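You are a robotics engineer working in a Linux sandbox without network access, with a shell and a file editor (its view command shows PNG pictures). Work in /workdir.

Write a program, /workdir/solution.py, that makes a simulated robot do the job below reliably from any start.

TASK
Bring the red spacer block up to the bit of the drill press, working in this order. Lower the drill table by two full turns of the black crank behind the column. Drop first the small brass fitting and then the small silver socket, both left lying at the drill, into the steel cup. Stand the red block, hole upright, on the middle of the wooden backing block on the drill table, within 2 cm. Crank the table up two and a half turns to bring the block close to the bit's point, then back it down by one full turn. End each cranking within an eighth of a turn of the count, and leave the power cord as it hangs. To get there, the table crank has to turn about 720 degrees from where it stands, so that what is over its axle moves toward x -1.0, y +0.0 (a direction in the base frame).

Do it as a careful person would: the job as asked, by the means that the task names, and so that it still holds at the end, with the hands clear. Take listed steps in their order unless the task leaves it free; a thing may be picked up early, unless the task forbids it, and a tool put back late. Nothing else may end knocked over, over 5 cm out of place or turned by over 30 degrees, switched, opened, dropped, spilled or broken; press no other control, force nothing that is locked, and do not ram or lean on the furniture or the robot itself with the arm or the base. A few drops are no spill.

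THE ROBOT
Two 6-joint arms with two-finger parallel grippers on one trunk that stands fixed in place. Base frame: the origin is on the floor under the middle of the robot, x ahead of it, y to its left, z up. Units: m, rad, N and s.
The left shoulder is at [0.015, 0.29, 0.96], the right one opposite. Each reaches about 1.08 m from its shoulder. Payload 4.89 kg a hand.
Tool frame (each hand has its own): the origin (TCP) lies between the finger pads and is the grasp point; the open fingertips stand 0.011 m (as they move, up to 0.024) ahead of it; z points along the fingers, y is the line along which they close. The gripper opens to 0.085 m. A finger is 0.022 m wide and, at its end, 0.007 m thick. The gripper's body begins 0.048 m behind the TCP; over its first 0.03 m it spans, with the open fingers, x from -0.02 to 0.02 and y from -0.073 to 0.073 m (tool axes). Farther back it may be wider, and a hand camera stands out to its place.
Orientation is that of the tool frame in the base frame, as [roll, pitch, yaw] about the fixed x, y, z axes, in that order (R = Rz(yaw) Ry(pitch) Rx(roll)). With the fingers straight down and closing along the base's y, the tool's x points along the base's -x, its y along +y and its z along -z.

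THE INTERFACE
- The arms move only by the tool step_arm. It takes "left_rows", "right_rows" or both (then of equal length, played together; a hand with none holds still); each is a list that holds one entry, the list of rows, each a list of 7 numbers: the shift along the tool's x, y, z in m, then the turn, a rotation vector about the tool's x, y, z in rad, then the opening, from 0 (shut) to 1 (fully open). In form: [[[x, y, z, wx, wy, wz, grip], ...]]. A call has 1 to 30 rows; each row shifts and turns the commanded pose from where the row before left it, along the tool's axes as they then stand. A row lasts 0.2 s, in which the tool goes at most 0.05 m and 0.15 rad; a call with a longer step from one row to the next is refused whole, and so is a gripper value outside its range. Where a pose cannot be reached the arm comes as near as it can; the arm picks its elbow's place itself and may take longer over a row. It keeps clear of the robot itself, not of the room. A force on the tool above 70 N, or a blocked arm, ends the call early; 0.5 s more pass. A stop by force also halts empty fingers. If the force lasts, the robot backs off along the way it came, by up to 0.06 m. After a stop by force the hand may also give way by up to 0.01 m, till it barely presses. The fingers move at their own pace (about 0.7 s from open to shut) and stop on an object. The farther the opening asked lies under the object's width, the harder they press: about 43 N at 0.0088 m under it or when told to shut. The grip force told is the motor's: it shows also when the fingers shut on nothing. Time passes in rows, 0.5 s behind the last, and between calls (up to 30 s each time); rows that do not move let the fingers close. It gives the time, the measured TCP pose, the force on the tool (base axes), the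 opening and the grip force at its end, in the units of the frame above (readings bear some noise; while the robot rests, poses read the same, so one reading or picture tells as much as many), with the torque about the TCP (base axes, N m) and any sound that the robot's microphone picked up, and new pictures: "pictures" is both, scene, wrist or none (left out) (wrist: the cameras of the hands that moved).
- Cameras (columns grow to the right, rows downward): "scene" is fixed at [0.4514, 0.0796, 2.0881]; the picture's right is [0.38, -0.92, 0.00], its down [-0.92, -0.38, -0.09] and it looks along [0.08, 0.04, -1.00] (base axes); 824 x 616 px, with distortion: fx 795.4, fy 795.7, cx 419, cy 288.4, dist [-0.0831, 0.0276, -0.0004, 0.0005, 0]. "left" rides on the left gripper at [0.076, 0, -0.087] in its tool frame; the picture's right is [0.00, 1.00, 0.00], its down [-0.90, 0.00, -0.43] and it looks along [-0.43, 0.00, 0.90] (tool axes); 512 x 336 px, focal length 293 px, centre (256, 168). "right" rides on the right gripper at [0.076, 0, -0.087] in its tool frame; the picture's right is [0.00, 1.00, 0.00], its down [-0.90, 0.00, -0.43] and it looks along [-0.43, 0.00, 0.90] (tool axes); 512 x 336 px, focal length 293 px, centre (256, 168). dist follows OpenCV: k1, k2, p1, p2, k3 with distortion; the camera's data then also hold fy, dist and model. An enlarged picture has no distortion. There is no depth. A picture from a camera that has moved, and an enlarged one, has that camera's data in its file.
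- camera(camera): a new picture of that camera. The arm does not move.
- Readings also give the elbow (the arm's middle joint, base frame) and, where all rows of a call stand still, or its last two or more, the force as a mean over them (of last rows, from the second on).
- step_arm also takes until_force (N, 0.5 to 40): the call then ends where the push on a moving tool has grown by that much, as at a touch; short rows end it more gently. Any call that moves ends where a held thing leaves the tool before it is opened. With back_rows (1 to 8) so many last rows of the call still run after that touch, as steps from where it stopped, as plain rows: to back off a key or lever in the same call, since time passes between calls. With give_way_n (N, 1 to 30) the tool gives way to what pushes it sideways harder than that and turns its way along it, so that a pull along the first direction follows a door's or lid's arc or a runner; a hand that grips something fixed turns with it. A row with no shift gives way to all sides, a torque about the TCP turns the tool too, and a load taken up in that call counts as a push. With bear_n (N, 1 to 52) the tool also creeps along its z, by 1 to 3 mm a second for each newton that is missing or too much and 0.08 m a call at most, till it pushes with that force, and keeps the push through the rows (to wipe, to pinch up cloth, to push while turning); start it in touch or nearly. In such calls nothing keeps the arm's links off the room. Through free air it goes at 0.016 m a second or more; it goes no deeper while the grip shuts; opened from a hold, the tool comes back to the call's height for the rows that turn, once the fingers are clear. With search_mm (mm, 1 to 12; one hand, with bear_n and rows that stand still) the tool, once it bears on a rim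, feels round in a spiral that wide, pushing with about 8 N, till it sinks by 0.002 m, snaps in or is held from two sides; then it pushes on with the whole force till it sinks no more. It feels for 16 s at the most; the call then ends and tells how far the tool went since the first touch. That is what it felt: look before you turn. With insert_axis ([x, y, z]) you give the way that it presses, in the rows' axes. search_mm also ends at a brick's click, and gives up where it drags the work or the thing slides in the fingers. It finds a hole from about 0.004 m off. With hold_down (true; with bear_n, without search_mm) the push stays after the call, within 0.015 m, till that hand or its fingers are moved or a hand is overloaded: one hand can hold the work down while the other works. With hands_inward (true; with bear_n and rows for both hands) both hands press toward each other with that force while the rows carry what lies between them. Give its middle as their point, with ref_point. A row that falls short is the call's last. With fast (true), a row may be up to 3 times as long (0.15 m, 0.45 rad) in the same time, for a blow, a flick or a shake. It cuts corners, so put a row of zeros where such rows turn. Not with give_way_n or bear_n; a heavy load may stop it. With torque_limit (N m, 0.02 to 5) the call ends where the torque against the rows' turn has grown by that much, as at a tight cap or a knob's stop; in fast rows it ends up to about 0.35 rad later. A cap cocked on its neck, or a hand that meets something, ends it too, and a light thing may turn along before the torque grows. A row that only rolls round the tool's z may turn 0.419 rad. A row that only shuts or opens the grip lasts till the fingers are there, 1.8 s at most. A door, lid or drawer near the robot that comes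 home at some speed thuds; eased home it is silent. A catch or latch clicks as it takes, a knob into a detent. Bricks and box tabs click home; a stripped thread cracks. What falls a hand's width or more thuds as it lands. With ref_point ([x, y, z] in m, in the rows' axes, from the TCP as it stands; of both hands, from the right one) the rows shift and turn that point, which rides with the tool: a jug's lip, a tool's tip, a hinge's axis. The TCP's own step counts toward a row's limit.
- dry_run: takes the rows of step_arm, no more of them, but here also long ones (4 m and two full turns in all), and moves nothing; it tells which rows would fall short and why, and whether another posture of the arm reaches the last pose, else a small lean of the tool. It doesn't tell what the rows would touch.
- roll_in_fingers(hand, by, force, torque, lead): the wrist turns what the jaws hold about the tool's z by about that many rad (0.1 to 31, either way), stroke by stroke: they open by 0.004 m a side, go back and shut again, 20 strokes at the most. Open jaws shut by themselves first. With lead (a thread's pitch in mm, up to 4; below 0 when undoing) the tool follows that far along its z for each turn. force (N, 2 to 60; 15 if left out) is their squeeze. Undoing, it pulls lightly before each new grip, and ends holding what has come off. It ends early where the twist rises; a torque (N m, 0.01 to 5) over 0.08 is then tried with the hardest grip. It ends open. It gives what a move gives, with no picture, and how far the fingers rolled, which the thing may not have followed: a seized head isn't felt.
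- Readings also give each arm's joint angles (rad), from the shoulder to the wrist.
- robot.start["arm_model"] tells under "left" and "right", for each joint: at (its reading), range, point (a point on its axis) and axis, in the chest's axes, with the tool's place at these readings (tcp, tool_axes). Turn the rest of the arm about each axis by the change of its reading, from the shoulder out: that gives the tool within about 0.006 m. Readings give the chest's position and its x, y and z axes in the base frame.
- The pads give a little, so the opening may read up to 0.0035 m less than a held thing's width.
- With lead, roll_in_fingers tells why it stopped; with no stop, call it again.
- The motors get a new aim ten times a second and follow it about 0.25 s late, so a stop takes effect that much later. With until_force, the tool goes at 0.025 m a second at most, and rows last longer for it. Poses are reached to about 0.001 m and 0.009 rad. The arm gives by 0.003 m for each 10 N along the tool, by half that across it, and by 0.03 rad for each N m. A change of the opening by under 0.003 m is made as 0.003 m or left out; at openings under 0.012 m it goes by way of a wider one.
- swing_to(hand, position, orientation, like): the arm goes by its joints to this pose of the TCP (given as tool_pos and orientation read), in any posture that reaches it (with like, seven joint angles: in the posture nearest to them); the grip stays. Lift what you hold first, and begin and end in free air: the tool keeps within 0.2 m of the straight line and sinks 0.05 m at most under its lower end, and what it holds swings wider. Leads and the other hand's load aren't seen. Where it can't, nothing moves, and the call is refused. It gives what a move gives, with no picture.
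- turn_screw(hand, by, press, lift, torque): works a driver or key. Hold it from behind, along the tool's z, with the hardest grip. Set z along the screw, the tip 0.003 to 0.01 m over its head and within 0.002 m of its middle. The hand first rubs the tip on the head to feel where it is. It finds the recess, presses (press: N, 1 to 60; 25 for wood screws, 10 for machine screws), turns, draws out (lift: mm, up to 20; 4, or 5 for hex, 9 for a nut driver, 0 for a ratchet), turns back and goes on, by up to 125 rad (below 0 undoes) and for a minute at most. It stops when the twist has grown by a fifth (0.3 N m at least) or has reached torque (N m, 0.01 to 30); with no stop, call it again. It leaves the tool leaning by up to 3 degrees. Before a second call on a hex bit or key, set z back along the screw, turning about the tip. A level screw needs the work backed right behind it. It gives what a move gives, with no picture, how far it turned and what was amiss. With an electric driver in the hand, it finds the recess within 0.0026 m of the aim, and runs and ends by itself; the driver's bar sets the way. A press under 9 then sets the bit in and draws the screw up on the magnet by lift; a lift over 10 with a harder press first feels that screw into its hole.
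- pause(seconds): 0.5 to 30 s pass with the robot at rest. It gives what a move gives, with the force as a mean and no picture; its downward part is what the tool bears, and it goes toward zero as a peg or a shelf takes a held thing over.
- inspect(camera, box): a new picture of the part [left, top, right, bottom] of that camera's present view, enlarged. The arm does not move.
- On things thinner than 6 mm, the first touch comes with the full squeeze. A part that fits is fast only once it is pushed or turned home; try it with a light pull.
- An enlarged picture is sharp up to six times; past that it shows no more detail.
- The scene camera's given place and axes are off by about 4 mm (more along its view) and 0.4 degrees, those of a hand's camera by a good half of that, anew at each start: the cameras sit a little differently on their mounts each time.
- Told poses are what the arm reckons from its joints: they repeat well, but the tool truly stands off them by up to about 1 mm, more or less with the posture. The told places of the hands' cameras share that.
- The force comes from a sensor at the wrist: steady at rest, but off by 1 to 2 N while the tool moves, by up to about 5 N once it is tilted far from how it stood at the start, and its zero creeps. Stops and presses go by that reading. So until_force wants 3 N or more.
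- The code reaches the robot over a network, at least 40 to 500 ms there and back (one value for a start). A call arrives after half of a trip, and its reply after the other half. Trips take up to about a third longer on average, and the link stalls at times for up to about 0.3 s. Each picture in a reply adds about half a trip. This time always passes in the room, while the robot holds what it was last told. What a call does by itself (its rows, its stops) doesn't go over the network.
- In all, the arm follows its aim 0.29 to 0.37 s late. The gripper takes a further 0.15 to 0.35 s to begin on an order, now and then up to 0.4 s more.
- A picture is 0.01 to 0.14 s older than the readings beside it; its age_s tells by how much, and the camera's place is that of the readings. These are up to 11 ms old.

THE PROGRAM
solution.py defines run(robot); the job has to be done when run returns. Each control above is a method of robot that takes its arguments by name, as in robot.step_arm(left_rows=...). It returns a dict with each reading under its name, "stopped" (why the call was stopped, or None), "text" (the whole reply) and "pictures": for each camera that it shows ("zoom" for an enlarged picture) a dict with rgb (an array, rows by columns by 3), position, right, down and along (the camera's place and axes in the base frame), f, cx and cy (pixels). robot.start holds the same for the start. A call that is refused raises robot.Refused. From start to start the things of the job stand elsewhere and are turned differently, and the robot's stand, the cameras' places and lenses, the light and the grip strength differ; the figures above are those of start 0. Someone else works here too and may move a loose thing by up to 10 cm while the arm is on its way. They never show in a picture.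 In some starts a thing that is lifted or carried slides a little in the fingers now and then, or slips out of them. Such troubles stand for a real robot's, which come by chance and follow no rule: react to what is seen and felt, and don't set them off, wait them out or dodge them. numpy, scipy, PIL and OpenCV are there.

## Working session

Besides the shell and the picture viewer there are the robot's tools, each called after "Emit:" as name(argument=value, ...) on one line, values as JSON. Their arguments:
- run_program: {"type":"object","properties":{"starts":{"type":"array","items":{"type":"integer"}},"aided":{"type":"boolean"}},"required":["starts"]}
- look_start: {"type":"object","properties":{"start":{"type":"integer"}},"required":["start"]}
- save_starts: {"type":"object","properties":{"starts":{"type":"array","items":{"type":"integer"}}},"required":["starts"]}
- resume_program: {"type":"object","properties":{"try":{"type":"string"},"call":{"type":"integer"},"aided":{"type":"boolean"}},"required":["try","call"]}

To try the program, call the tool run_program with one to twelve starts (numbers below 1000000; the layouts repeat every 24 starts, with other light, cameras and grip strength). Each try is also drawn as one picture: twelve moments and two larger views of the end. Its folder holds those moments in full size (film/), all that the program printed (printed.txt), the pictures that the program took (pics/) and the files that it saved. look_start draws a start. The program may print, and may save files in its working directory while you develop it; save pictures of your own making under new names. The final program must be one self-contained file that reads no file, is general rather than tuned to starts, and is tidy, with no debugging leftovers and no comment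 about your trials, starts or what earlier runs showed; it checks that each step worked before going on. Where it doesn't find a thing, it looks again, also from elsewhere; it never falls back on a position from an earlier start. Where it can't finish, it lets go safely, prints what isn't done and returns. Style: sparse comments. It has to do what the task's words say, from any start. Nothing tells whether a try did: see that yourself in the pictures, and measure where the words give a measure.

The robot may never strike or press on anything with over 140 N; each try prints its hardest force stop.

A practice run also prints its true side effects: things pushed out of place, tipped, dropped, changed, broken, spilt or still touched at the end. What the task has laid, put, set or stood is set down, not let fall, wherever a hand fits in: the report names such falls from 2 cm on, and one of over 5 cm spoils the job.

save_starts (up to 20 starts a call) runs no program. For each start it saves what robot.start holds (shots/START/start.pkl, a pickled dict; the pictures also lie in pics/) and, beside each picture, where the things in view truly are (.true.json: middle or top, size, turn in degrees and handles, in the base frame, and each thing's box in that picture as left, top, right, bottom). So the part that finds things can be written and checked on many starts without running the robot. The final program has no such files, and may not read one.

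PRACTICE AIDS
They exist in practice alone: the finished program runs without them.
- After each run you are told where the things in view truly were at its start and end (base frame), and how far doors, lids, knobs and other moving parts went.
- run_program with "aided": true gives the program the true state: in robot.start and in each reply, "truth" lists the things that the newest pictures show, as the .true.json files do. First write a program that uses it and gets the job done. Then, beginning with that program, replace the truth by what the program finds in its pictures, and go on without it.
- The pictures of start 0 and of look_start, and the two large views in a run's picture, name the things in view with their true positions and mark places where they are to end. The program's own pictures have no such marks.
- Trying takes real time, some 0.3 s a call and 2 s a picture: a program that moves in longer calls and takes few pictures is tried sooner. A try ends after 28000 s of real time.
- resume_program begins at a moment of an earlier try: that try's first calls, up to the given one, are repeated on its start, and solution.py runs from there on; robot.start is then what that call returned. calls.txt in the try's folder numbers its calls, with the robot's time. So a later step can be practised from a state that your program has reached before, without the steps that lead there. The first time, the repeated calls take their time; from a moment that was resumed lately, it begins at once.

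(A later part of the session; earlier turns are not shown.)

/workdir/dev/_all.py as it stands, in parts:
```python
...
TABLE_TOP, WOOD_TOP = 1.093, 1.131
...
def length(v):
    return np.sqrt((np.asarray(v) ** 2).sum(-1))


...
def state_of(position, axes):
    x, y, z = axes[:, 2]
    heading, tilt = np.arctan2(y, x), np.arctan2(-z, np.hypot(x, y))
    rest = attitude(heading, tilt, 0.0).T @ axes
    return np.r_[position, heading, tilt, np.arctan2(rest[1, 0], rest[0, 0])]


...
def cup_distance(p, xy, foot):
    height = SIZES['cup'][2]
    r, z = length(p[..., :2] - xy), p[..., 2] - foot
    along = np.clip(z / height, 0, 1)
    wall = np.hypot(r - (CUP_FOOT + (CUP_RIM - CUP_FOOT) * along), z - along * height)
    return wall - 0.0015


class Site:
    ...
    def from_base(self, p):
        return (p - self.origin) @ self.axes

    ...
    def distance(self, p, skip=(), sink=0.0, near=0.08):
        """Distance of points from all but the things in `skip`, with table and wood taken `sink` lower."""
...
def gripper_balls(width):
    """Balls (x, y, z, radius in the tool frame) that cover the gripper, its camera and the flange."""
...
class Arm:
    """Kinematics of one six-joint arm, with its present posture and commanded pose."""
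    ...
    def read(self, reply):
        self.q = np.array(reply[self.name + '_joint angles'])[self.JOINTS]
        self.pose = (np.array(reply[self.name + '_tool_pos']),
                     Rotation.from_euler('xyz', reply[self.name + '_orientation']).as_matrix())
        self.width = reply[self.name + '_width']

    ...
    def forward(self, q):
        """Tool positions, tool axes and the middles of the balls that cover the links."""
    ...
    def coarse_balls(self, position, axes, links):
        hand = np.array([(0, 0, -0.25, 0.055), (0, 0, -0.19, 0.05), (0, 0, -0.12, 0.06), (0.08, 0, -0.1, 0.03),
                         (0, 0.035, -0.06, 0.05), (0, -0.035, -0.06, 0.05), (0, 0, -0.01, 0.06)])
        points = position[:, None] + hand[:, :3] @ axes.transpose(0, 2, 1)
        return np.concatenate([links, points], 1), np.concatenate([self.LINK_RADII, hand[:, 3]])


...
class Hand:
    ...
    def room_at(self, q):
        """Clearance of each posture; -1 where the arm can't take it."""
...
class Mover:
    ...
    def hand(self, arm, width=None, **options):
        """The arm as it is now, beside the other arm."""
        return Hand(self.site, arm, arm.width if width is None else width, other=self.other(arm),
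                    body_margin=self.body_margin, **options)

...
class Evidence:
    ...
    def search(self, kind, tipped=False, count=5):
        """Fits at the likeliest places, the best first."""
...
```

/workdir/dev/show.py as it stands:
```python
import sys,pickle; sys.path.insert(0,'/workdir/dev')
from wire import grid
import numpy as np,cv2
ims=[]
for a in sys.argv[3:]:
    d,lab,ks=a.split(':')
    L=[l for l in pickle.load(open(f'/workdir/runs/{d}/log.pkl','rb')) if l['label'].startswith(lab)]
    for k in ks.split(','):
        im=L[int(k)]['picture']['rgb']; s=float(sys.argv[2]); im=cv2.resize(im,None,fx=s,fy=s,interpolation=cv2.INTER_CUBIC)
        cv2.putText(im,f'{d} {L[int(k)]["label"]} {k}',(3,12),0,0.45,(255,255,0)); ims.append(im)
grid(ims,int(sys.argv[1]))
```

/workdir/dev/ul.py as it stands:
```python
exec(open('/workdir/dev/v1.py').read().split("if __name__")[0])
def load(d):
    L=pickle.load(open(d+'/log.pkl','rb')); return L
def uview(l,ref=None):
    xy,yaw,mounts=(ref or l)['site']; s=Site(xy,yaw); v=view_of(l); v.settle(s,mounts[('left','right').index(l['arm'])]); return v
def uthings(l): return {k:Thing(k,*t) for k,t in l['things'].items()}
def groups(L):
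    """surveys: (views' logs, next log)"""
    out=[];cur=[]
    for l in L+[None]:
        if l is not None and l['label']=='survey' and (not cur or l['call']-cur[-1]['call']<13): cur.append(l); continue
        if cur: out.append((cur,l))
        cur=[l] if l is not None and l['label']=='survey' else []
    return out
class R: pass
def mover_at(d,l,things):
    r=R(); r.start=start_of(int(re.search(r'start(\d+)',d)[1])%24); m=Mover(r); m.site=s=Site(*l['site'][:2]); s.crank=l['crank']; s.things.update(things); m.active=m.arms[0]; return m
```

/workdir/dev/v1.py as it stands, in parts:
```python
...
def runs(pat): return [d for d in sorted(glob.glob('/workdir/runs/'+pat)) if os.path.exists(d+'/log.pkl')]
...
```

View /workdir/dev/v.png

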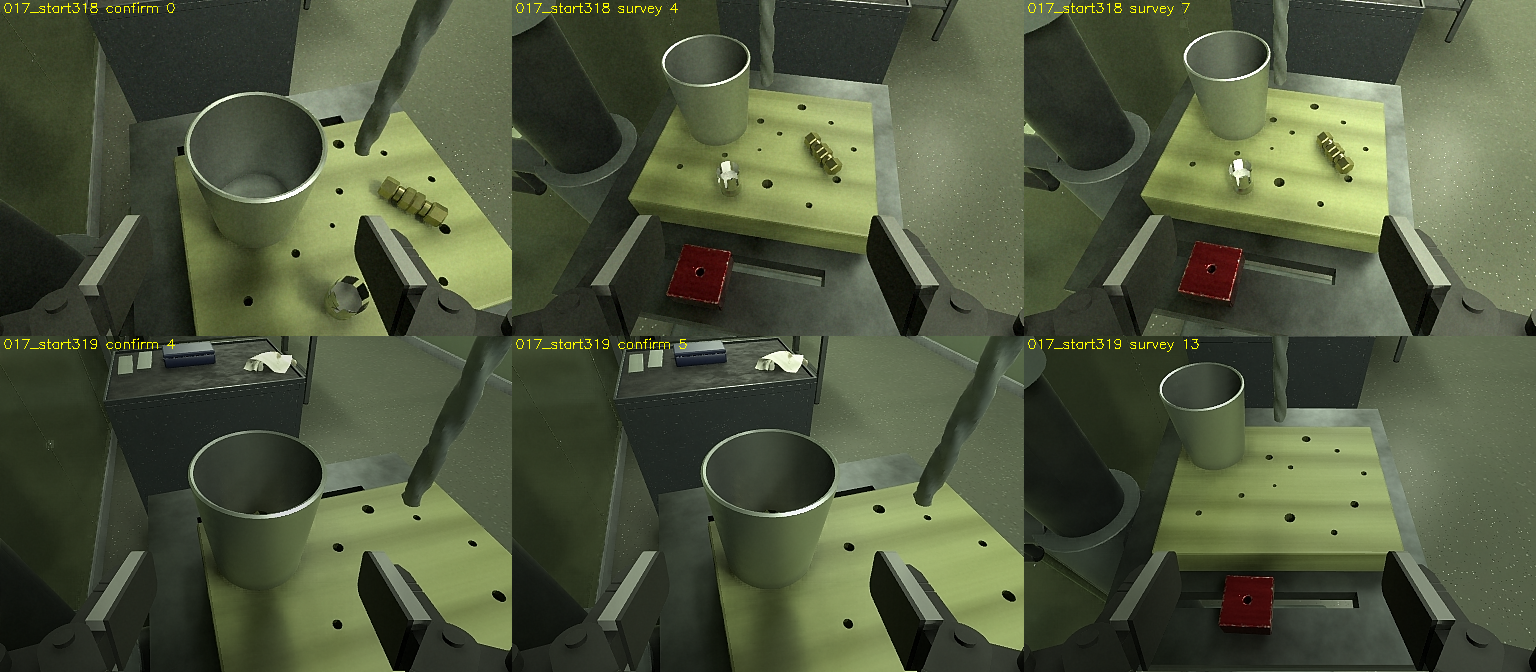

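```bash
cd /workdir && cat > dev/v25.py <<'E'
exec(open('/workdir/dev/ul.py').read())
d='/workdir/runs/017_start319'; L=load(d); T,_=pickle.load(open(d+'/text.pkl','rb'))
print(T[177][2]['stopped']); print(T[180][2]['stopped']); print(T[180][2]['text'][-400:])
l=[l for l in L if l['call']==175][0]; m=mover_at(d,l,uthings(l)); arm=m.arms[1]; s=m.site
for i in (173,175,177,180,207,209):
    q=np.array(T[i][2]['right_joint angles'])[Arm.JOINTS]; p,a,links=arm.forward(q)
    g=s.distance(s.from_base(links),near=0.14)[0]-Arm.LINK_RADII
    pts,rad_=arm.coarse_balls(p,a,links)
    print(i+1,'link gaps',(1000*g[11:]).round(),'room %.3f'%m.hand(arm,skip=('cup',)).room_at(q)[0])
print(s.from_base(links[0,15:]))
E
OMP_NUM_THREADS=1 python3 dev/v25.py
```

```text
stopped in row 10 (right hand): the force on the tool changed by as much as was asked; the commanded pose now lies on the row's line, as far along as the tool got
stopped in row 12 (right hand): the arm was blocked (forearm on something outside); the commanded pose is now the measured one
w a turn about the tool's z of: [5.76, -0.175]
the right forearm leant on something, up to 83 N
chest position: [-0.0006, 0.0002, 0.9601]
chest axes: [[1.0, 0.0, 0.0006], [0.0, 1.0, 0.0], [-0.0006, 0.0, 1.0]]
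hardest press of base, trunk or arm so far: 82 N
stops so far: 1
stopped in row 12 (right hand): the arm was blocked (forearm on something outside); the commanded pose is now the measured one
174 link gaps [311. 276. 242. 209. 176. 144. 113.  79.  44.  60.  83. 101. 110. 127.] room 0.016
176 link gaps [254. 218. 184. 150. 117.  86.  59.  30.  14.  10.  24.  40.  57.  84.] room 0.007
178 link gaps [272. 236. 201. 167. 134. 101.  71.  40.  13.  18.  36.  54.  66.  88.] room 0.013
181 link gaps [256. 220. 186. 152. 119.  88.  60.  31.  14.  10.  24.  40.  58.  85.] room 0.008
208 link gaps [252. 216. 182. 148. 115.  84.  56.  28.  13.   8.  21.  37.  54.  81.] room 0.005
210 link gaps [277. 242. 207. 173. 140. 107.  77.  45.  16.  23.  42.  60.  71.  93.] room 0.016
[[-0.3213 -0.085   1.1703]
 [-0.286  -0.0644  1.164 ]
 [-0.2506 -0.0437  1.1576]
 [-0.2152 -0.0231  1.1513]
 [-0.1683 -0.0212  1.1449]
 [-0.1935  0.022   1.1449]
 [-0.2187  0.0652  1.1449]
 [-0.2522  0.1024  1.1254]
 [-0.2375  0.111   1.1582]
 [-0.2216  0.1203  1.1938]]
```

View /workdir/runs/017_start319/film/07_477s.png

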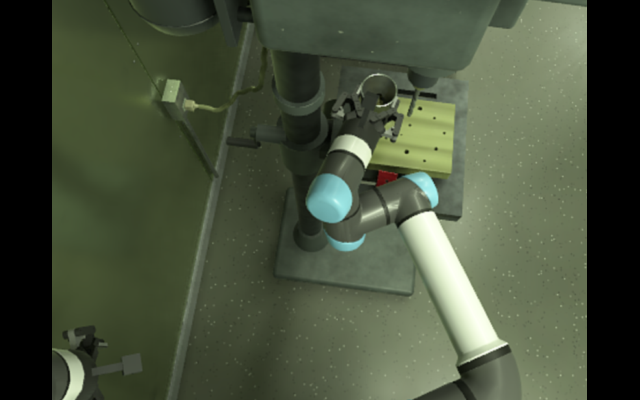

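```bash
cd /workdir && cat > dev/lean.py <<'E'
import pickle,glob,sys,re
n=0
for d in sorted(glob.glob('/workdir/runs/'+(sys.argv[1] if len(sys.argv)>1 else '*'))):
    try: T=pickle.load(open(d+'/text.pkl','rb'))
    except Exception: continue
    if isinstance(T,tuple): T=T[0]
    n+=1; o=[]
    for i,t in enumerate(T):
        try: txt=t[2]['text'] if not isinstance(t,str) else t
        except Exception: continue
        for line in txt.splitlines():
            if re.search('leant|brush|struck|blocked|touch|bump',line): o.append((i+1,line[:90]))
    if o: print(d[-12:],len(o),o[:6])
print(n,'runs')
E
python3 dev/lean.py; python3 - <<'E'
import pickle,re,collections,glob
C=collections.Counter()
for d in sorted(glob.glob('/workdir/runs/01[3-7]*')):
    T,_=pickle.load(open(d+'/text.pkl','rb'))
    for k,kw,r in T:
        for line in r['text'].splitlines():
            if not re.match(r'(left|right)_|clock|chest',line): C[re.sub(r'-?[\d.]+','#',line)[:110]]+=1
for k,v in C.most_common(40): print(v,k)
E
```

```text
017_start319 11 [(176, 'the right forearm leant on something, up to 26 N'), (177, 'the right forearm leant on something, up to 28 N'), (178, 'the right forearm leant on something, up to 40 N'), (179, 'the right forearm leant on something, up to 21 N'), (181, 'the right forearm leant on something, up to 83 N'), (181, 'stopped in row 12 (right hand): the arm was blocked (forearm on something outside); the co')]
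75 runs
8690 left joints allow a turn about the tool's z of: [#, #]
2926 every row is in reach
2275 right joints allow a turn about the tool's z of: [#, #]
1538 taken
168 hardest press of base, trunk or arm so far: # N
166 stops so far: #
30 stopped in row # (left hand): the force on the tool changed by as much as was asked; the commanded pose now li
27 stopped in row # (right hand): the force on the tool changed by as much as was asked; the commanded pose now l
10 the right forearm leant on something, up to # N
6 heard: thud
5 stopped in row # (left hand): the held thing left the tool; the commanded pose is now the measured one
2 heard: thud, thud
1 stopped in row # (right hand): the arm was blocked (forearm on something outside); the commanded pose is now t
```

```bash
cd /workdir && cat > dev/v26.py <<'E'
exec(open('/workdir/dev/ul.py').read())
names=['base']*2+['upper']*6+['elbow']*3+['fore']*8+['w1']*3+['w2']*3
groups_=['upper','elbow','fore','w1','w2']
for d in runs('01[3467]*'):
    L=load(d); T,_=pickle.load(open(d+'/text.pkl','rb')); best={g:(1,0) for g in groups_}; lean=[]
    m=mover_at(d,L[-1],{}); s=m.site
    for i,(k,kw,r) in enumerate(T):
        if k!='step_arm': continue
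        l=([l for l in L if l['call']<=i and 'cup' in l['things']] or [None])[-1]
        if l is None: continue
        s.things=uthings(l); s.crank=l['crank']; arm=m.arms['right_rows' in kw]
        q=np.array(r[arm.name+'_joint angles'])[Arm.JOINTS]; p,a,links=arm.forward(q)
        g=s.distance(s.from_base(links),near=0.2)[0]-Arm.LINK_RADII
        for n,x in zip(names,g):
            if n in best and x<best[n][0]: best[n]=(x,i+1)
    print(d[-12:],'L%d'%(int(d.split('start')[1])%24),*[f'{g} {1000*v[0]:.0f}@{v[1]}' for g,v in best.items()])
E
OMP_NUM_THREADS=1 python3 dev/v26.py; python3 - <<'E'
import pickle
L=pickle.load(open('/workdir/runs/017_start319/log.pkl','rb'))
print([(l['call'],l['things']['block'][0].round(4).tolist()) for l in L if l['label']=='confirm'])
E
```

```text
013_start196 L4 upper 172@187 elbow 25@187 fore 31@187 w1 12@187 w2 30@272
013_start197 L5 upper 195@203 elbow 52@203 fore 46@204 w1 21@304 w2 43@303
014_start240 L0 upper 172@203 elbow 28@203 fore 38@203 w1 19@203 w2 56@310
014_start242 L2 upper 188@63 elbow 42@63 fore 35@63 w1 13@202 w2 46@307
014_start243 L3 upper 196@199 elbow 49@199 fore 36@199 w1 15@199 w2 55@307
014_start245 L5 upper 194@204 elbow 51@204 fore 45@204 w1 23@304 w2 45@303
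014_start246 L6 upper 182@206 elbow 42@206 fore 49@204 w1 26@307 w2 55@312
014_start249 L9 upper 182@204 elbow 42@204 fore 49@204 w1 23@180 w2 54@312
014_start250 L10 upper 169@249 elbow 26@249 fore 36@249 w1 18@249 w2 28@108
014_start251 L11 upper 195@75 elbow 50@75 fore 34@75 w1 12@75 w2 41@309
014_start252 L12 upper 182@213 elbow 41@213 fore 48@214 w1 9@183 w2 54@319
014_start256 L16 upper 209@64 elbow 185@64 fore 78@354 w1 40@412 w2 50@391
014_start262 L22 upper 190@276 elbow 45@276 fore 35@276 w1 13@276 w2 41@387
014_start263 L23 upper 65@348 elbow 96@104 fore 42@104 w1 15@104 w2 53@346
016_start289 L1 upper 179@219 elbow 41@219 fore 48@219 w1 27@357 w2 42@362
016_start291 L3 upper 195@203 elbow 48@203 fore 35@203 w1 15@203 w2 55@311
016_start295 L7 upper 194@205 elbow 49@205 fore 34@205 w1 12@205 w2 41@313
016_start296 L8 upper 157@78 elbow 15@78 fore 34@78 w1 25@333 w2 46@335
016_start301 L13 upper 171@185 elbow 25@185 fore 31@185 w1 12@185 w2 30@270
016_start302 L14 upper 190@196 elbow 45@196 fore 36@196 w1 14@196 w2 46@304
016_start303 L15 upper 172@193 elbow 28@193 fore 37@78 w1 18@309 w2 46@144
016_start305 L17 upper 170@205 elbow 24@205 fore 30@205 w1 11@205 w2 28@290
016_start307 L19 upper 194@211 elbow 49@211 fore 34@212 w1 12@212 w2 42@320
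016_start308 L20 upper 179@226 elbow 41@226 fore 48@364 w1 25@367 w2 47@369
016_start309 L21 upper 176@63 elbow 31@63 fore 33@63 w1 13@63 w2 62@29
016_start310 L22 upper 190@227 elbow 45@227 fore 35@77 w1 13@77 w2 41@335
017_start315 L3 upper 199@75 elbow 52@75 fore 38@75 w1 17@75 w2 82@53
017_start318 L6 upper 182@253 elbow 41@253 fore 49@255 w1 20@139 w2 53@361
017_start319 L7 upper 194@267 elbow 49@267 fore 30@179 w1 9@179 w2 36@209
017_start328 L16 upper 209@66 elbow 186@66 fore 66@153 w1 23@153 w2 34@126
017_start330 L18 upper 180@235 elbow 41@235 fore 48@235 w1 27@376 w2 38@183
017_start333 L21 upper 173@64 elbow 27@64 fore 29@64 w1 10@64 w2 64@29
017_start334 L22 upper 190@222 elbow 45@222 fore 35@222 w1 13@222 w2 45@330
017_start335 L23 upper 64@283 elbow 96@103 fore 42@103 w1 15@103 w2 59@286
[(104, [-0.1248, 0.0283]), (109, [-0.1248, 0.0283]), (138, [-0.1247, 0.0285]), (143, [-0.1247, 0.0285]), (175, [-0.1247, 0.0283]), (207, [-0.1135, 0.0244]), (236, [-0.1026, 0.0219])]
```

```bash
cd /workdir && cat > dev/v27.py <<'E'
exec(open('/workdir/dev/ul.py').read())
for pat,calls in (('017*319',(176,178,179,181,208,210)),('017*333',(64,)),('016*305',(205,290)),('014*252',(183,)),('016*296',(78,333)),('014*263',(104,)),('017*318',(139,)),('014*249',(180,)),('014*250',(108,)),('016*303',(309,))):
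    d=runs(pat)[0]; L=load(d); T,_=pickle.load(open(d+'/text.pkl','rb')); m=mover_at(d,L[-1],{}); s=m.site
    for c in calls:
        k,kw,r=T[c-1]; l=[l for l in L if l['call']<=c and 'cup' in l['things']][-1]
        s.things=uthings(l); s.crank=l['crank']; arm=m.arms['right_rows' in kw]
        q=np.array(r[arm.name+'_joint angles'])[Arm.JOINTS]; links=s.from_base(arm.forward(q)[2][0])
        fore=links[18]-links[11]; fore/=length(fore); inward=(links[21]-links[19])/0.1; nrm=np.cross(fore,inward); hand=links[19]+0.015*inward
        g=s.distance(links,near=0.2)-Arm.LINK_RADII; j=19+g[19:22].argmin(); p=links[j]
        grad=np.array([s.distance((p+e*1e-4)[None],near=.2)[0]-s.distance((p-e*1e-4)[None],near=.2)[0] for e in np.eye(3)])/2e-4
        near=p-grad*(g[j]+Arm.LINK_RADII[j]); je=8+g[8:11].argmin()
        print(pat,c,arm.name[0],'gap %.0f'%(1000*g[j]),'nearest',near.round(3),'along/inward/normal',(1000*(near-hand)@np.array([fore,inward,nrm]).T).round(),'| elbow %.0f'%(1000*g[je]),links[je].round(2))
E
OMP_NUM_THREADS=1 python3 dev/v27.py
```

```text
017*319 176 r gap 10 nearest [-0.144  0.018  1.088] along/inward/normal [ 28.  23. -54.] | elbow 291 [-0.5  -0.2   1.18]
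017*319 178 r gap 13 nearest [-0.144  0.008  1.088] along/inward/normal [ 39.   2. -49.] | elbow 308 [-0.51 -0.2   1.2 ]
017*319 179 r gap 9 nearest [-0.144  0.017  1.088] along/inward/normal [ 27.  24. -54.] | elbow 290 [-0.5  -0.2   1.18]
017*319 181 r gap 10 nearest [-0.144  0.018  1.088] along/inward/normal [ 30.  23. -53.] | elbow 293 [-0.5  -0.2   1.18]
017*319 208 r gap 12 nearest [-0.134  0.005  1.088] along/inward/normal [ 30.   8. -52.] | elbow 289 [-0.5  -0.2   1.18]
017*319 210 r gap 19 nearest [-0.134  0.005  1.088] along/inward/normal [ 51. -10. -50.] | elbow 314 [-0.51 -0.2   1.2 ]
017*333 64 l gap 10 nearest [-0.386  0.648  0.879] along/inward/normal [  3. -73. -20.] | elbow 27 [-0.43  0.55  1.27]
016*305 205 l gap 11 nearest [-0.383  0.648  0.86 ] along/inward/normal [  2. -74. -20.] | elbow 24 [-0.41  0.55  1.25]
016*305 290 l gap 33 nearest [-0.181  0.648  1.188] along/inward/normal [ 13. -98.  -6.] | elbow 94 [-0.53  0.48  1.34]
014*252 183 l gap 9 nearest [-0.022  0.005  1.315] along/inward/normal [ 56. -38.   9.] | elbow 249 [-0.41  0.22  1.25]
016*296 78 l gap 26 nearest [-0.412  0.648  0.913] along/inward/normal [ -2. -86. -33.] | elbow 15 [-0.38  0.56  1.3 ]
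016*296 333 l gap 25 nearest [-0.226  0.648  0.994] along/inward/normal [  9. -90. -16.] | elbow 73 [-0.41  0.5   1.33]
014*263 104 l gap 15 nearest [-0.388  0.648  0.902] along/inward/normal [ 14. -79. -15.] | elbow 96 [-0.63  0.48  1.19]
017*318 139 r gap 20 nearest [-0.023 -0.006  1.328] along/inward/normal [ 63. -48. -14.] | elbow 250 [-0.41 -0.23  1.24]
014*249 180 l gap 23 nearest [-0.058 -0.001  1.405] along/inward/normal [ 50. -43. -48.] | elbow 255 [-0.42  0.21  1.25]
014*250 108 l gap 50 nearest [-0.04   0.226  1.312] along/inward/normal [101.  74. -10.] | elbow 161 [-0.5   0.41  1.35]
016*303 309 l gap 18 nearest [-0.396  0.648  1.076] along/inward/normal [ 16. -81. -20.] | elbow 106 [-0.62  0.47  1.38]
```

```bash
cd /workdir && cat > dev/v28.py <<'E'
exec(open('/workdir/dev/ul.py').read())
d=runs('017*318')[0]; L=load(d); T,_=pickle.load(open(d+'/text.pkl','rb')); l=[l for l in L if l['call']==116][0]; m=mover_at(d,l,uthings(l)); s=m.site; print(s.things['cup'])
pose=None
for c in range(110,117):
    k,kw,r=T[c-1]
    if k!='step_arm': print(c,k); continue
    a='right' if 'right_rows' in kw else 'left'
    if pose is not None and a=='right':
        p,R_=pose; o=[]
        for row in np.array(kw[a+'_rows'][0]):
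            p=p+R_@row[:3]; R_=R_@Rotation.from_rotvec(row[3:6]).as_matrix(); b=gripper_balls(0.085); pts=s.from_base(p+b[:,:3]@R_.T)
            o.append(round(1000*(cup_distance(pts,s.things['cup'].xy,WOOD_TOP+s.level)-b[:,3]).min()))
        print(c,o)
    pose=np.array(r['right_tool_pos']),Rotation.from_euler('xyz',r['right_orientation']).as_matrix(); print(c,a,r['clock'],s.from_base(pose[0]),np.degrees(state_of(*pose)[3:]).round())
E
OMP_NUM_THREADS=1 python3 dev/v28.py; ls runs/017_start318/film; OMP_NUM_THREADS=1 python3 dev/show.py 3 1 017_start318:survey:3,6,8
```

```text
Thing(kind='cup', xy=array([0.0417, 0.0742]), yaw=0.0, foot=np.float64(1.131), tipped=False)
110 right 275.5 [0.0409 0.0736 1.1464] [-15.  30.  -0.]
111 [6, 7, 11, 17, 24, 32]
111 right 277.5 [-0.0229  0.0905  1.17  ] [-15.  30.  -0.]
112 dry_run
113 [35, 40, 40, 45, 51, 58, 65, 73, 81, 90, 100, 100, 92, 85, 80, 76, 73, 71, 70, 63, 55, 48, 42, 38, 35, 34, 35, 39]
113 right 285.3 [-0.0468  0.0512  1.1849] [ 26.  50. 171.]
114 dry_run
115 [45, 53, 61, 61, 58, 54, 51, 51, 54, 59, 65, 73, 82, 92, 92, 96, 102, 107, 114, 121, 128, 136, 144, 152, 161, 169, 177, 186]
115 right 291.8 [-0.0503 -0.1386  1.2111] [70. 29. -0.]
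116 camera
00_0s.png
01_46s.png
02_69s.png
03_113s.png
04_161s.png
05_211s.png
06_315s.png
07_396s.png
08_565s.png
09_779s.png
10_866s.png
11_971s.png
```

View /workdir/dev/v.png

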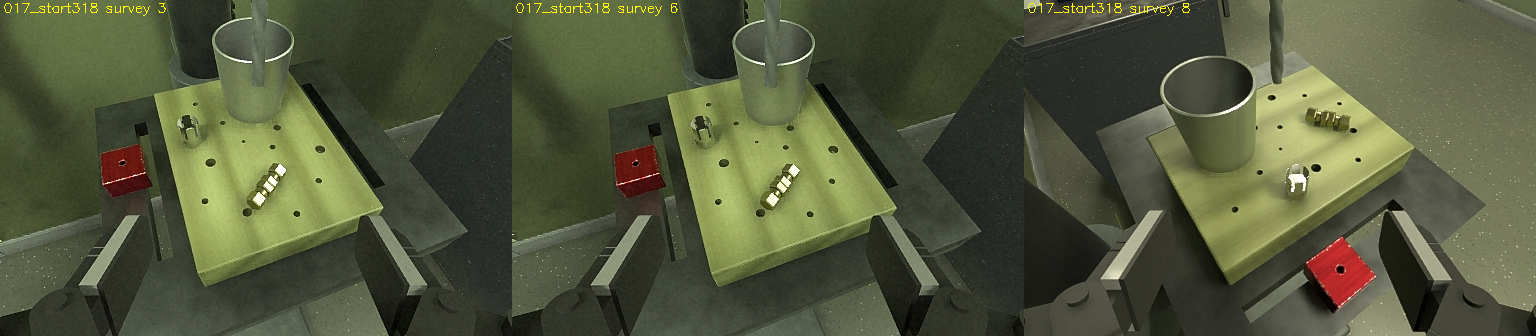

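```bash
cd /workdir; ls; ls src dev; wc -l src/*.py; cat dev/build.sh; cat src/10_geometry.py
```

```text
dev
pics
runs
shots
solution.py
src
start0
dev:
_all.py
aided.py
build.sh
calls.py
ck.py
core0.py
crank1.py
fake.py
inject.py
inject2.py
kin.py
lean.py
lib.py
m0.png
m1.png
mc.py
mc2.py
mc3.py
mc4.py
mc4_a.txt
mc4_b.txt
mont.py
moves.py
o1.txt
o2.txt
selfie.py
show.py
survey.py
t1.py
t10.py
t11.py
t1b.py
t2.py
t3.py
t4.py
t5.py
t6.py
t7.py
t8.py
t9.py
tab.py
tm.py
trace.py
ul.py
util.py
v.png
v1.py
v10.py
v11.py
v12.py
v13.py
v14.py
v15.py
v16.py
v17.py
v18.py
v19.py
v2.png
v2.py
v20.py
v21.py
v22.py
v23.py
v24.py
v25.py
v26.py
v27.py
v28.py
v3.py
v4.py
v4b.py
v5.py
v6.py
v7.py
v8.py
v9.py
vl.py
wire.py
x.py

src:
10_geometry.py
20_planning.py
30_motion.py
40_grasps.py
45_crank.py
46_views.py
50_pictures.py
55_things.py
60_eyes.py
70_job.py
  337 src/10_geometry.py
  139 src/20_planning.py
  162 src/30_motion.py
  275 src/40_grasps.py
   46 src/45_crank.py
   24 src/46_views.py
  222 src/50_pictures.py
  237 src/55_things.py
  105 src/60_eyes.py
  238 src/70_job.py
 1785 total
#!/bin/bash
cd /workdir; cat src/*.py "$@" > solution.py; python3 -c "import ast;ast.parse(open('/workdir/solution.py').read())" && wc -l solution.py
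"""Drill press job: lower the table, clear two parts into the cup, set the spacer under the bit, raise the table.

Plans are made in the drill's frame: origin on the floor under the middle of the backing block,
y toward the column, z up. Heights of things on the table are given for the table's first level.
"""
import itertools
from contextlib import suppress
from dataclasses import dataclass, replace

import cv2
import numpy as np
from scipy import ndimage, optimize
from scipy.spatial.transform import Rotation

UP = np.array([0.0, 0.0, 1.0])
TURN = 2 * np.pi
rad = np.radians

TABLE_TOP, WOOD_TOP = 1.093, 1.131
TABLE_LOW, TABLE_HIGH = np.array([-0.156, -0.141]), np.array([0.166, 0.151])
SLOTS = [((-0.113, -0.071), (-0.099, 0.105)), ((0.109, -0.071), (0.123, 0.105))]
BIT, BIT_TIP, BIT_RADIUS = np.array([0.004, -0.001]), 1.170, 0.005
COLUMN = np.array([0.004, 0.219])
AXLE, CRANK_RADIUS, HANDLE_RADIUS = np.array([-0.016, 0.387, 1.07]), 0.08, 0.011
HANDLE_END, LEAD = 0.398, 0.015
SIZES = {'wood': (0.16, 0.21, 0.038), 'cup': (0.072, 0.072, 0.075), 'fitting': (0.044, 0.015, 0.013),
         'socket': (0.022, 0.022, 0.028), 'block': (0.04, 0.04, 0.025)}
CUP_FOOT, CUP_RIM = 0.031, 0.035
HELD_WIDTHS = {'fitting': [(0.011, 0.019), (0.039, 0.049)], 'socket': [(0.019, 0.037)],
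               'block': [(0.036, 0.045)], 'cup': [(0.063, 0.072)]}

FULL_OPEN, TOOL_LENGTH, FINGER_REACH = 0.085, 0.242, 0.0245
CAMERA_AT = np.array([0.076, 0.0, -0.087])
CAMERA_PITCH = rad(25.4)


class Failure(Exception):
    """A step can't be done."""


def turn_about(axis, angle):
    angle = np.asarray(angle, float)
    i, j = (axis + 1) % 3, (axis + 2) % 3
    m = np.zeros(angle.shape + (3, 3))
    m[..., axis, axis] = 1
    m[..., i, i] = m[..., j, j] = np.cos(angle)
    m[..., j, i] = np.sin(angle)
    m[..., i, j] = -np.sin(angle)
    return m


def wrap(angle, period=TURN):
    return (angle + period / 2) % period - period / 2


def length(v):
    return np.sqrt((np.asarray(v) ** 2).sum(-1))


def flat(heading):
    return np.stack([np.cos(heading), np.sin(heading), np.zeros_like(heading)], -1)


def ring(count):
    return flat(np.arange(count) * TURN / count)


def corners(low, high):
    return np.array(list(itertools.product(*zip(low, high))), float)


def attitude(heading, tilt, roll):
    """Tool axes with the fingers `tilt` below level; roll 0 has the hand's camera on top."""
    ahead = np.array([[0.0, 0, 1], [0, -1, 0], [1, 0, 0]])
    return turn_about(2, heading) @ turn_about(1, tilt) @ ahead @ turn_about(2, roll)


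def poses_of(states):
    """States are rows of x, y, z, heading, tilt, roll."""
    states = np.atleast_2d(states)
    return states[:, :3], attitude(*states[:, 3:].T)


def state_of(position, axes):
    x, y, z = axes[:, 2]
    heading, tilt = np.arctan2(y, x), np.arctan2(-z, np.hypot(x, y))
    rest = attitude(heading, tilt, 0.0).T @ axes
    return np.r_[position, heading, tilt, np.arctan2(rest[1, 0], rest[0, 0])]


def shifted(state, shift):
    return state + np.concatenate([shift, np.zeros_like(shift)], -1)


def subdivide(points, scale, step):
    out = [points[0][None]]
    for a, b in zip(points[:-1], points[1:]):
        n = max(1, int(np.ceil(length((b - a) * scale) / step)))
        out.append(np.linspace(a, b, n + 1)[1:])
    return np.concatenate(out)


@dataclass
class Thing:
    """A loose thing; `foot` is the height of what it stands on, for the table's first level."""
    kind: str
    xy: np.ndarray
    yaw: float = 0.0
    foot: float = WOOD_TOP
    tipped: bool = False

    @property
    def size(self):
        a, b, c = SIZES[self.kind]
        return np.array((c, b, a) if self.tipped else (a, b, c))

    def centre(self, level):
        return np.array([*self.xy, self.foot + level + self.size[2] / 2])

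    def vertices(self, level, margin=0.0):
        """Corners of a convex body with the thing's outline."""
        half = self.size / 2 + margin
        if self.kind == 'block':
            points = corners(-half, half)
        elif self.kind == 'cup':
            points = np.r_[CUP_FOOT * ring(16) - half * UP, (CUP_RIM + 0.001) * ring(16) + half * UP]
        elif self.kind == 'socket':
            points = np.r_[ring(12) - 0.6 * UP, ring(12) + UP] * half     # its foot mirrors what it stands on
        else:
            section = ring(6) * (1, 2 / np.sqrt(3), 0)
            points = np.roll(np.r_[section - UP, section + UP], 1, 1) * half
        return points @ turn_about(2, self.yaw).T + self.centre(level)

    def balls(self, level):
        radius = min(self.size.min() / 2 + 0.001, 0.007)
        spans = [np.linspace(radius - s / 2, s / 2 - radius, int(np.ceil(s / 0.016))) for s in self.size]
        grid = np.array(list(itertools.product(*spans))) * (self.size > 0.016)
        return np.c_[grid @ turn_about(2, self.yaw).T + self.centre(level), np.full(len(grid), radius + 0.001)]


def foot_at(xy):
    """The height of what a thing would stand on there."""
    return np.where((np.abs(xy) < np.array(SIZES['wood'][:2]) / 2 + 0.002).all(-1), WOOD_TOP, TABLE_TOP)


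def box_distance(p, low, high):
    d = np.abs(p - np.add(low, high) / 2) - np.subtract(high, low) / 2
    return length(np.maximum(d, 0)) + np.minimum(d.max(-1), 0)


def post_distance(p, xy, radius, bottom, top):
    side = length(p[..., :2] - xy) - radius
    end = np.maximum(bottom - p[..., 2], p[..., 2] - top)
    return np.hypot(np.maximum(side, 0), np.maximum(end, 0)) + np.minimum(np.maximum(side, end), 0)


def cup_distance(p, xy, foot):
    height = SIZES['cup'][2]
    r, z = length(p[..., :2] - xy), p[..., 2] - foot
    along = np.clip(z / height, 0, 1)
    wall = np.hypot(r - (CUP_FOOT + (CUP_RIM - CUP_FOOT) * along), z - along * height)
    return wall - 0.0015


class Site:
    """Where the drill stands, how its crank is turned and what lies on its table."""

    BOXES = [((-0.075, -0.055, 1.455), (0.085, 0.30, 1.69)),      # head
             ((-0.04, -0.095, 1.52), (0.05, 0.0, 1.69)),          # switch
             ((-0.125, -0.135, 1.66), (0.135, 0.5, 2.1)),         # belt cover
             ((0.03, -0.08, 1.38), (0.12, -0.02, 1.69)),          # depth stop
             ((0.09, -0.12, 1.32), (0.20, 0.22, 1.69)),           # feed levers
             ((0.11, 0.25, 0.5), (0.30, 0.65, 1.5)),              # power cord
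             ((0.04, 0.25, 1.2), (0.15, 0.32, 1.5)),
             ((0.0, 0.27, 1.335), (0.15, 0.42, 1.46)),            # motor lead
             ((-3.0, 0.648, 0.0), (3.0, 1.5, 3.0))]               # wall
    POSTS = [(BIT, BIT_RADIUS, BIT_TIP, 1.3), (BIT, 0.027, 1.29, 1.4), (BIT, 0.042, 1.385, 1.42),
             (BIT, 0.062, 1.405, 1.69), (COLUMN, 0.044, 0.0, 1.5), (COLUMN, 0.052, 1.2, 1.242),
             (np.array([0.004, 0.38]), 0.082, 1.44, 1.69)]

    def __init__(self, xy, yaw):
        self.place(xy, yaw)
        self.crank = 0.0
        self.things = {'wood': Thing('wood', np.zeros(2), 0.0, TABLE_TOP)}

    def place(self, xy, yaw):
        self.origin, self.yaw, self.axes = np.array([*xy, 0.0]), yaw, turn_about(2, yaw)

    @property
    def level(self):
        return LEAD * self.crank / TURN

    def to_base(self, p):
        return p @ self.axes.T + self.origin

    def from_base(self, p):
        return (p - self.origin) @ self.axes

    def handle(self, angle):
        angle = np.asarray(angle, float)
        return AXLE + np.stack([-CRANK_RADIUS * np.sin(angle), np.zeros_like(angle),
                                LEAD * angle / TURN - CRANK_RADIUS * np.cos(angle)], -1)

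    def distance(self, p, skip=(), sink=0.0, near=0.08):
        """Distance of points from all but the things in `skip`, with table and wood taken `sink` lower."""
        level, x = self.level, AXLE[0]
        boxes = self.BOXES + [((*TABLE_LOW - 0.003, 1.0 + level), (*TABLE_HIGH + 0.003, TABLE_TOP + level - sink))]
        if 'handle' in skip:
            boxes.append(((x - 0.09, 0.25, 0.94), (x + 0.09, 0.334, 1.17)))
        else:
            ends = np.array([self.handle(self.crank), AXLE + UP * level])
            boxes.append(((ends[:, 0].min() - 0.02, 0.25, ends[:, 2].min() - 0.02),
                          (ends[:, 0].max() + 0.02, 0.402, ends[:, 2].max() + 0.02)))
        if 'cup' not in self.things:
            boxes.append(((-0.15, -0.14, 1.0), (0.15, 0.15, WOOD_TOP + level + 0.03)))
            boxes.append(((-0.08, -0.11, 1.0), (0.1, 0.12, WOOD_TOP + level + 0.08)))
        d = np.full(p.shape[:-1], 1.0)
        low, high = p.reshape(-1, 3).min(0) - near, p.reshape(-1, 3).max(0) + near
        for a, b in boxes:
            if (a < high).all() and (b > low).all():
                d = np.minimum(d, box_distance(p, a, b))
        for xy, radius, bottom, top in self.POSTS + [(COLUMN, 0.062, 0.92 + level, 1.087 + level)]:
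            if ((*xy - radius, bottom) < high).all() and ((*xy + radius, top) > low).all():
                d = np.minimum(d, post_distance(p, xy, radius, bottom, top))
        for name, thing in self.things.items():
            centre, half = thing.centre(level), thing.size / 2
            if name in skip or (centre - length(half) > high).any() or (centre + length(half) < low).any():
                continue
            if thing.kind == 'cup':
                d = np.minimum(d, cup_distance(p, thing.xy, thing.foot + level))
            elif thing.kind == 'socket':
                d = np.minimum(d, post_distance(p, thing.xy, half[0], centre[2] - half[2], centre[2] + half[2]))
            else:
                top = half - UP * sink * (thing.kind == 'wood')
                d = np.minimum(d, box_distance((p - centre) @ turn_about(2, thing.yaw), -half, top))
        return d


def gripper_balls(width):
    """Balls (x, y, z, radius in the tool frame) that cover the gripper, its camera and the flange."""
    half = width / 2
    tip = np.sqrt(0.0575 ** 2 - (half - 0.0057) ** 2) - 0.0328
    spread = (width - 0.03) / 0.055
    knee, knuckle = np.array([0.062 + 0.005 * spread, -0.075 - 0.017 * spread]), np.array([half + 0.026, tip - 0.052])
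    finger = [(x, half + 0.0035, tip - z, 0.004) for x in (-0.0075, 0, 0.0075) for z in (0.0035, 0.011, 0.02, 0.03)]
    finger += [(x, half + 0.007, tip - z, 0.007) for x in (-0.005, 0.005) for z in (0.013, 0.024, 0.035)]
    finger += [(x, *yz, 0.009) for x in (-0.011, 0.011)
               for yz in np.linspace((half + 0.008, tip - 0.046), (0.013, -0.07), 4)]
    finger += [(x, *knuckle, 0.008) for x in (-0.006, 0.006)]
    finger += [(0, *yz, 0.009) for yz in np.linspace(knuckle, knee, 5)[1:]]
    finger += [(0, 0.046, -0.079, 0.012), (0, 0.014, -0.068, 0.018), (0, 0.022, -0.088, 0.021)]
    finger += [(-0.044, 0.007, z, 0.015) for z in (-0.095, -0.113)] + [(0.081, 0.004, -0.101, 0.017)]
    body = [(*(0.024 * flat(a)[:2]), -0.113, 0.015) for a in np.arange(8) * TURN / 8]
    body += [(0.045, 0, -0.119, 0.008), (0.058, 0, -0.113, 0.008)]
    body += [(0, 0, z, 0.044) for z in (-0.145, -0.175, -0.21, -0.242, -0.265)]
    return np.concatenate([finger, np.array(finger) * (1, -1, 1, 1), body])


class Arm:
    """Kinematics of one six-joint arm, with its present posture and commanded pose."""

    UPPER, FORE, SIDEWAYS, WRIST = 0.425, 0.392, 0.134, 0.1
    JOINTS = [0, 1, 3, 4, 5, 6]
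    LINK_RADII = np.repeat([0.075, 0.065, 0.072, 0.055, 0.052], [2, 6, 3, 8, 6])

    def __init__(self, name, start):
        model = start['arm_model'][name]
        self.name, self.side = name, 1 if name == 'right' else -1
        self.base = np.add(start['chest position'], model['point'][0])
        self.low, self.high = (np.array(model['range'])[self.JOINTS] + (0.11, -0.11)).T
        self.low[2], self.low[4], self.high[4] = 0.28, 0.243, 2.4
        self.rest_axes = np.array([[-1.0, 0, 0], [0, 0, self.side], [0, self.side, 0]])
        self.read(start)
        self.aim = self.pose
        self.opening = self.width

    def read(self, reply):
        self.q = np.array(reply[self.name + '_joint angles'])[self.JOINTS]
        self.pose = (np.array(reply[self.name + '_tool_pos']),
                     Rotation.from_euler('xyz', reply[self.name + '_orientation']).as_matrix())
        self.width = reply[self.name + '_width']

    def take_up_drift(self):
        """Contact can shift the commanded pose, which a free hand then shows."""
        turn = Rotation.from_matrix(self.aim[1].T @ self.pose[1]).magnitude()
        if length(self.pose[0] - self.aim[0]) > 0.0014 or turn > 0.012:
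            self.aim = self.pose

    def forward(self, q):
        """Tool positions, tool axes and the middles of the balls that cover the links."""
        q = np.atleast_2d(q)
        yaw, pitch = self.side * q[:, 0], q[:, 1] + q[:, 2] - q[:, 3]
        out, inward = flat(yaw), self.side * flat(yaw + np.pi / 2)

        def ray(angle):
            return np.sin(angle)[:, None] * out + np.cos(angle)[:, None] * UP

        upper, fore, wrist = ray(q[:, 1]), ray(q[:, 1] + q[:, 2]), ray(pitch + np.pi / 2)
        elbow = self.base + self.UPPER * upper
        hand = elbow + self.FORE * fore
        axes = (turn_about(2, yaw) @ turn_about(1, pitch) @ turn_about(0, -self.side * q[:, 4])
                @ turn_about(1, q[:, 5]) @ self.rest_axes)
        position = hand + self.SIDEWAYS * inward + self.WRIST * wrist + TOOL_LENGTH * axes[:, :, 2]
        links = [self.base + s * inward for s in (0.0, 0.15)]
        links += [self.base + 0.138 * inward + s * upper for s in np.linspace(0.07, 0.36, 6)]
        links += [elbow + s * inward for s in (0.155, 0.08, 0.007)]
        links += [elbow + 0.007 * inward + s * fore for s in np.linspace(0.06, 0.35, 8)]
        links += [hand + s * inward for s in (-0.015, 0.035, 0.085)]
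        links += [hand + self.SIDEWAYS * inward + s * wrist for s in (-0.022, 0.015, 0.055)]
        return position, axes, np.stack(links, 1)

    def inverse(self, position, axes):
        """Joint angles with the elbow up and the wrist unflipped; nan where there are none."""
        w = position - TOOL_LENGTH * axes[:, :, 2] - self.base
        with np.errstate(invalid='ignore'):
            reach = np.sqrt(w[:, 0] ** 2 + w[:, 1] ** 2 - self.SIDEWAYS ** 2)
            yaw = np.arctan2(w[:, 1], w[:, 0]) - np.arctan2(self.side * self.SIDEWAYS, reach)
            m = turn_about(2, -yaw) @ axes @ self.rest_axes.T
            sign = -self.side
            pitch = np.arctan2(sign * m[:, 0, 1], sign * m[:, 2, 1])
            x, z = reach - self.WRIST * np.cos(pitch), w[:, 2] + self.WRIST * np.sin(pitch)
            elbow = np.arccos((x * x + z * z - self.UPPER ** 2 - self.FORE ** 2) / (2 * self.UPPER * self.FORE))
            lift = np.arctan2(x, z) - np.arctan2(self.FORE * np.sin(elbow), self.UPPER + self.FORE * np.cos(elbow))
            middle = (self.low[3] + self.high[3]) / 2
            q = np.stack([wrap(self.side * yaw), lift, elbow, middle + wrap(lift + elbow - pitch - middle),
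                          np.arccos(np.clip(m[:, 1, 1], -1, 1)), np.arctan2(sign * m[:, 1, 0], -sign * m[:, 1, 2])], 1)
        q[~self.allows(q) | (reach < 0.1)] = np.nan
        return q

    def allows(self, q):
        return ((q > self.low) & (q < self.high)).all(-1)

    def coarse_balls(self, position, axes, links):
        hand = np.array([(0, 0, -0.25, 0.055), (0, 0, -0.19, 0.05), (0, 0, -0.12, 0.06), (0.08, 0, -0.1, 0.03),
                         (0, 0.035, -0.06, 0.05), (0, -0.035, -0.06, 0.05), (0, 0, -0.01, 0.06)])
        points = position[:, None] + hand[:, :3] @ axes.transpose(0, 2, 1)
        return np.concatenate([links, points], 1), np.concatenate([self.LINK_RADII, hand[:, 3]])
```

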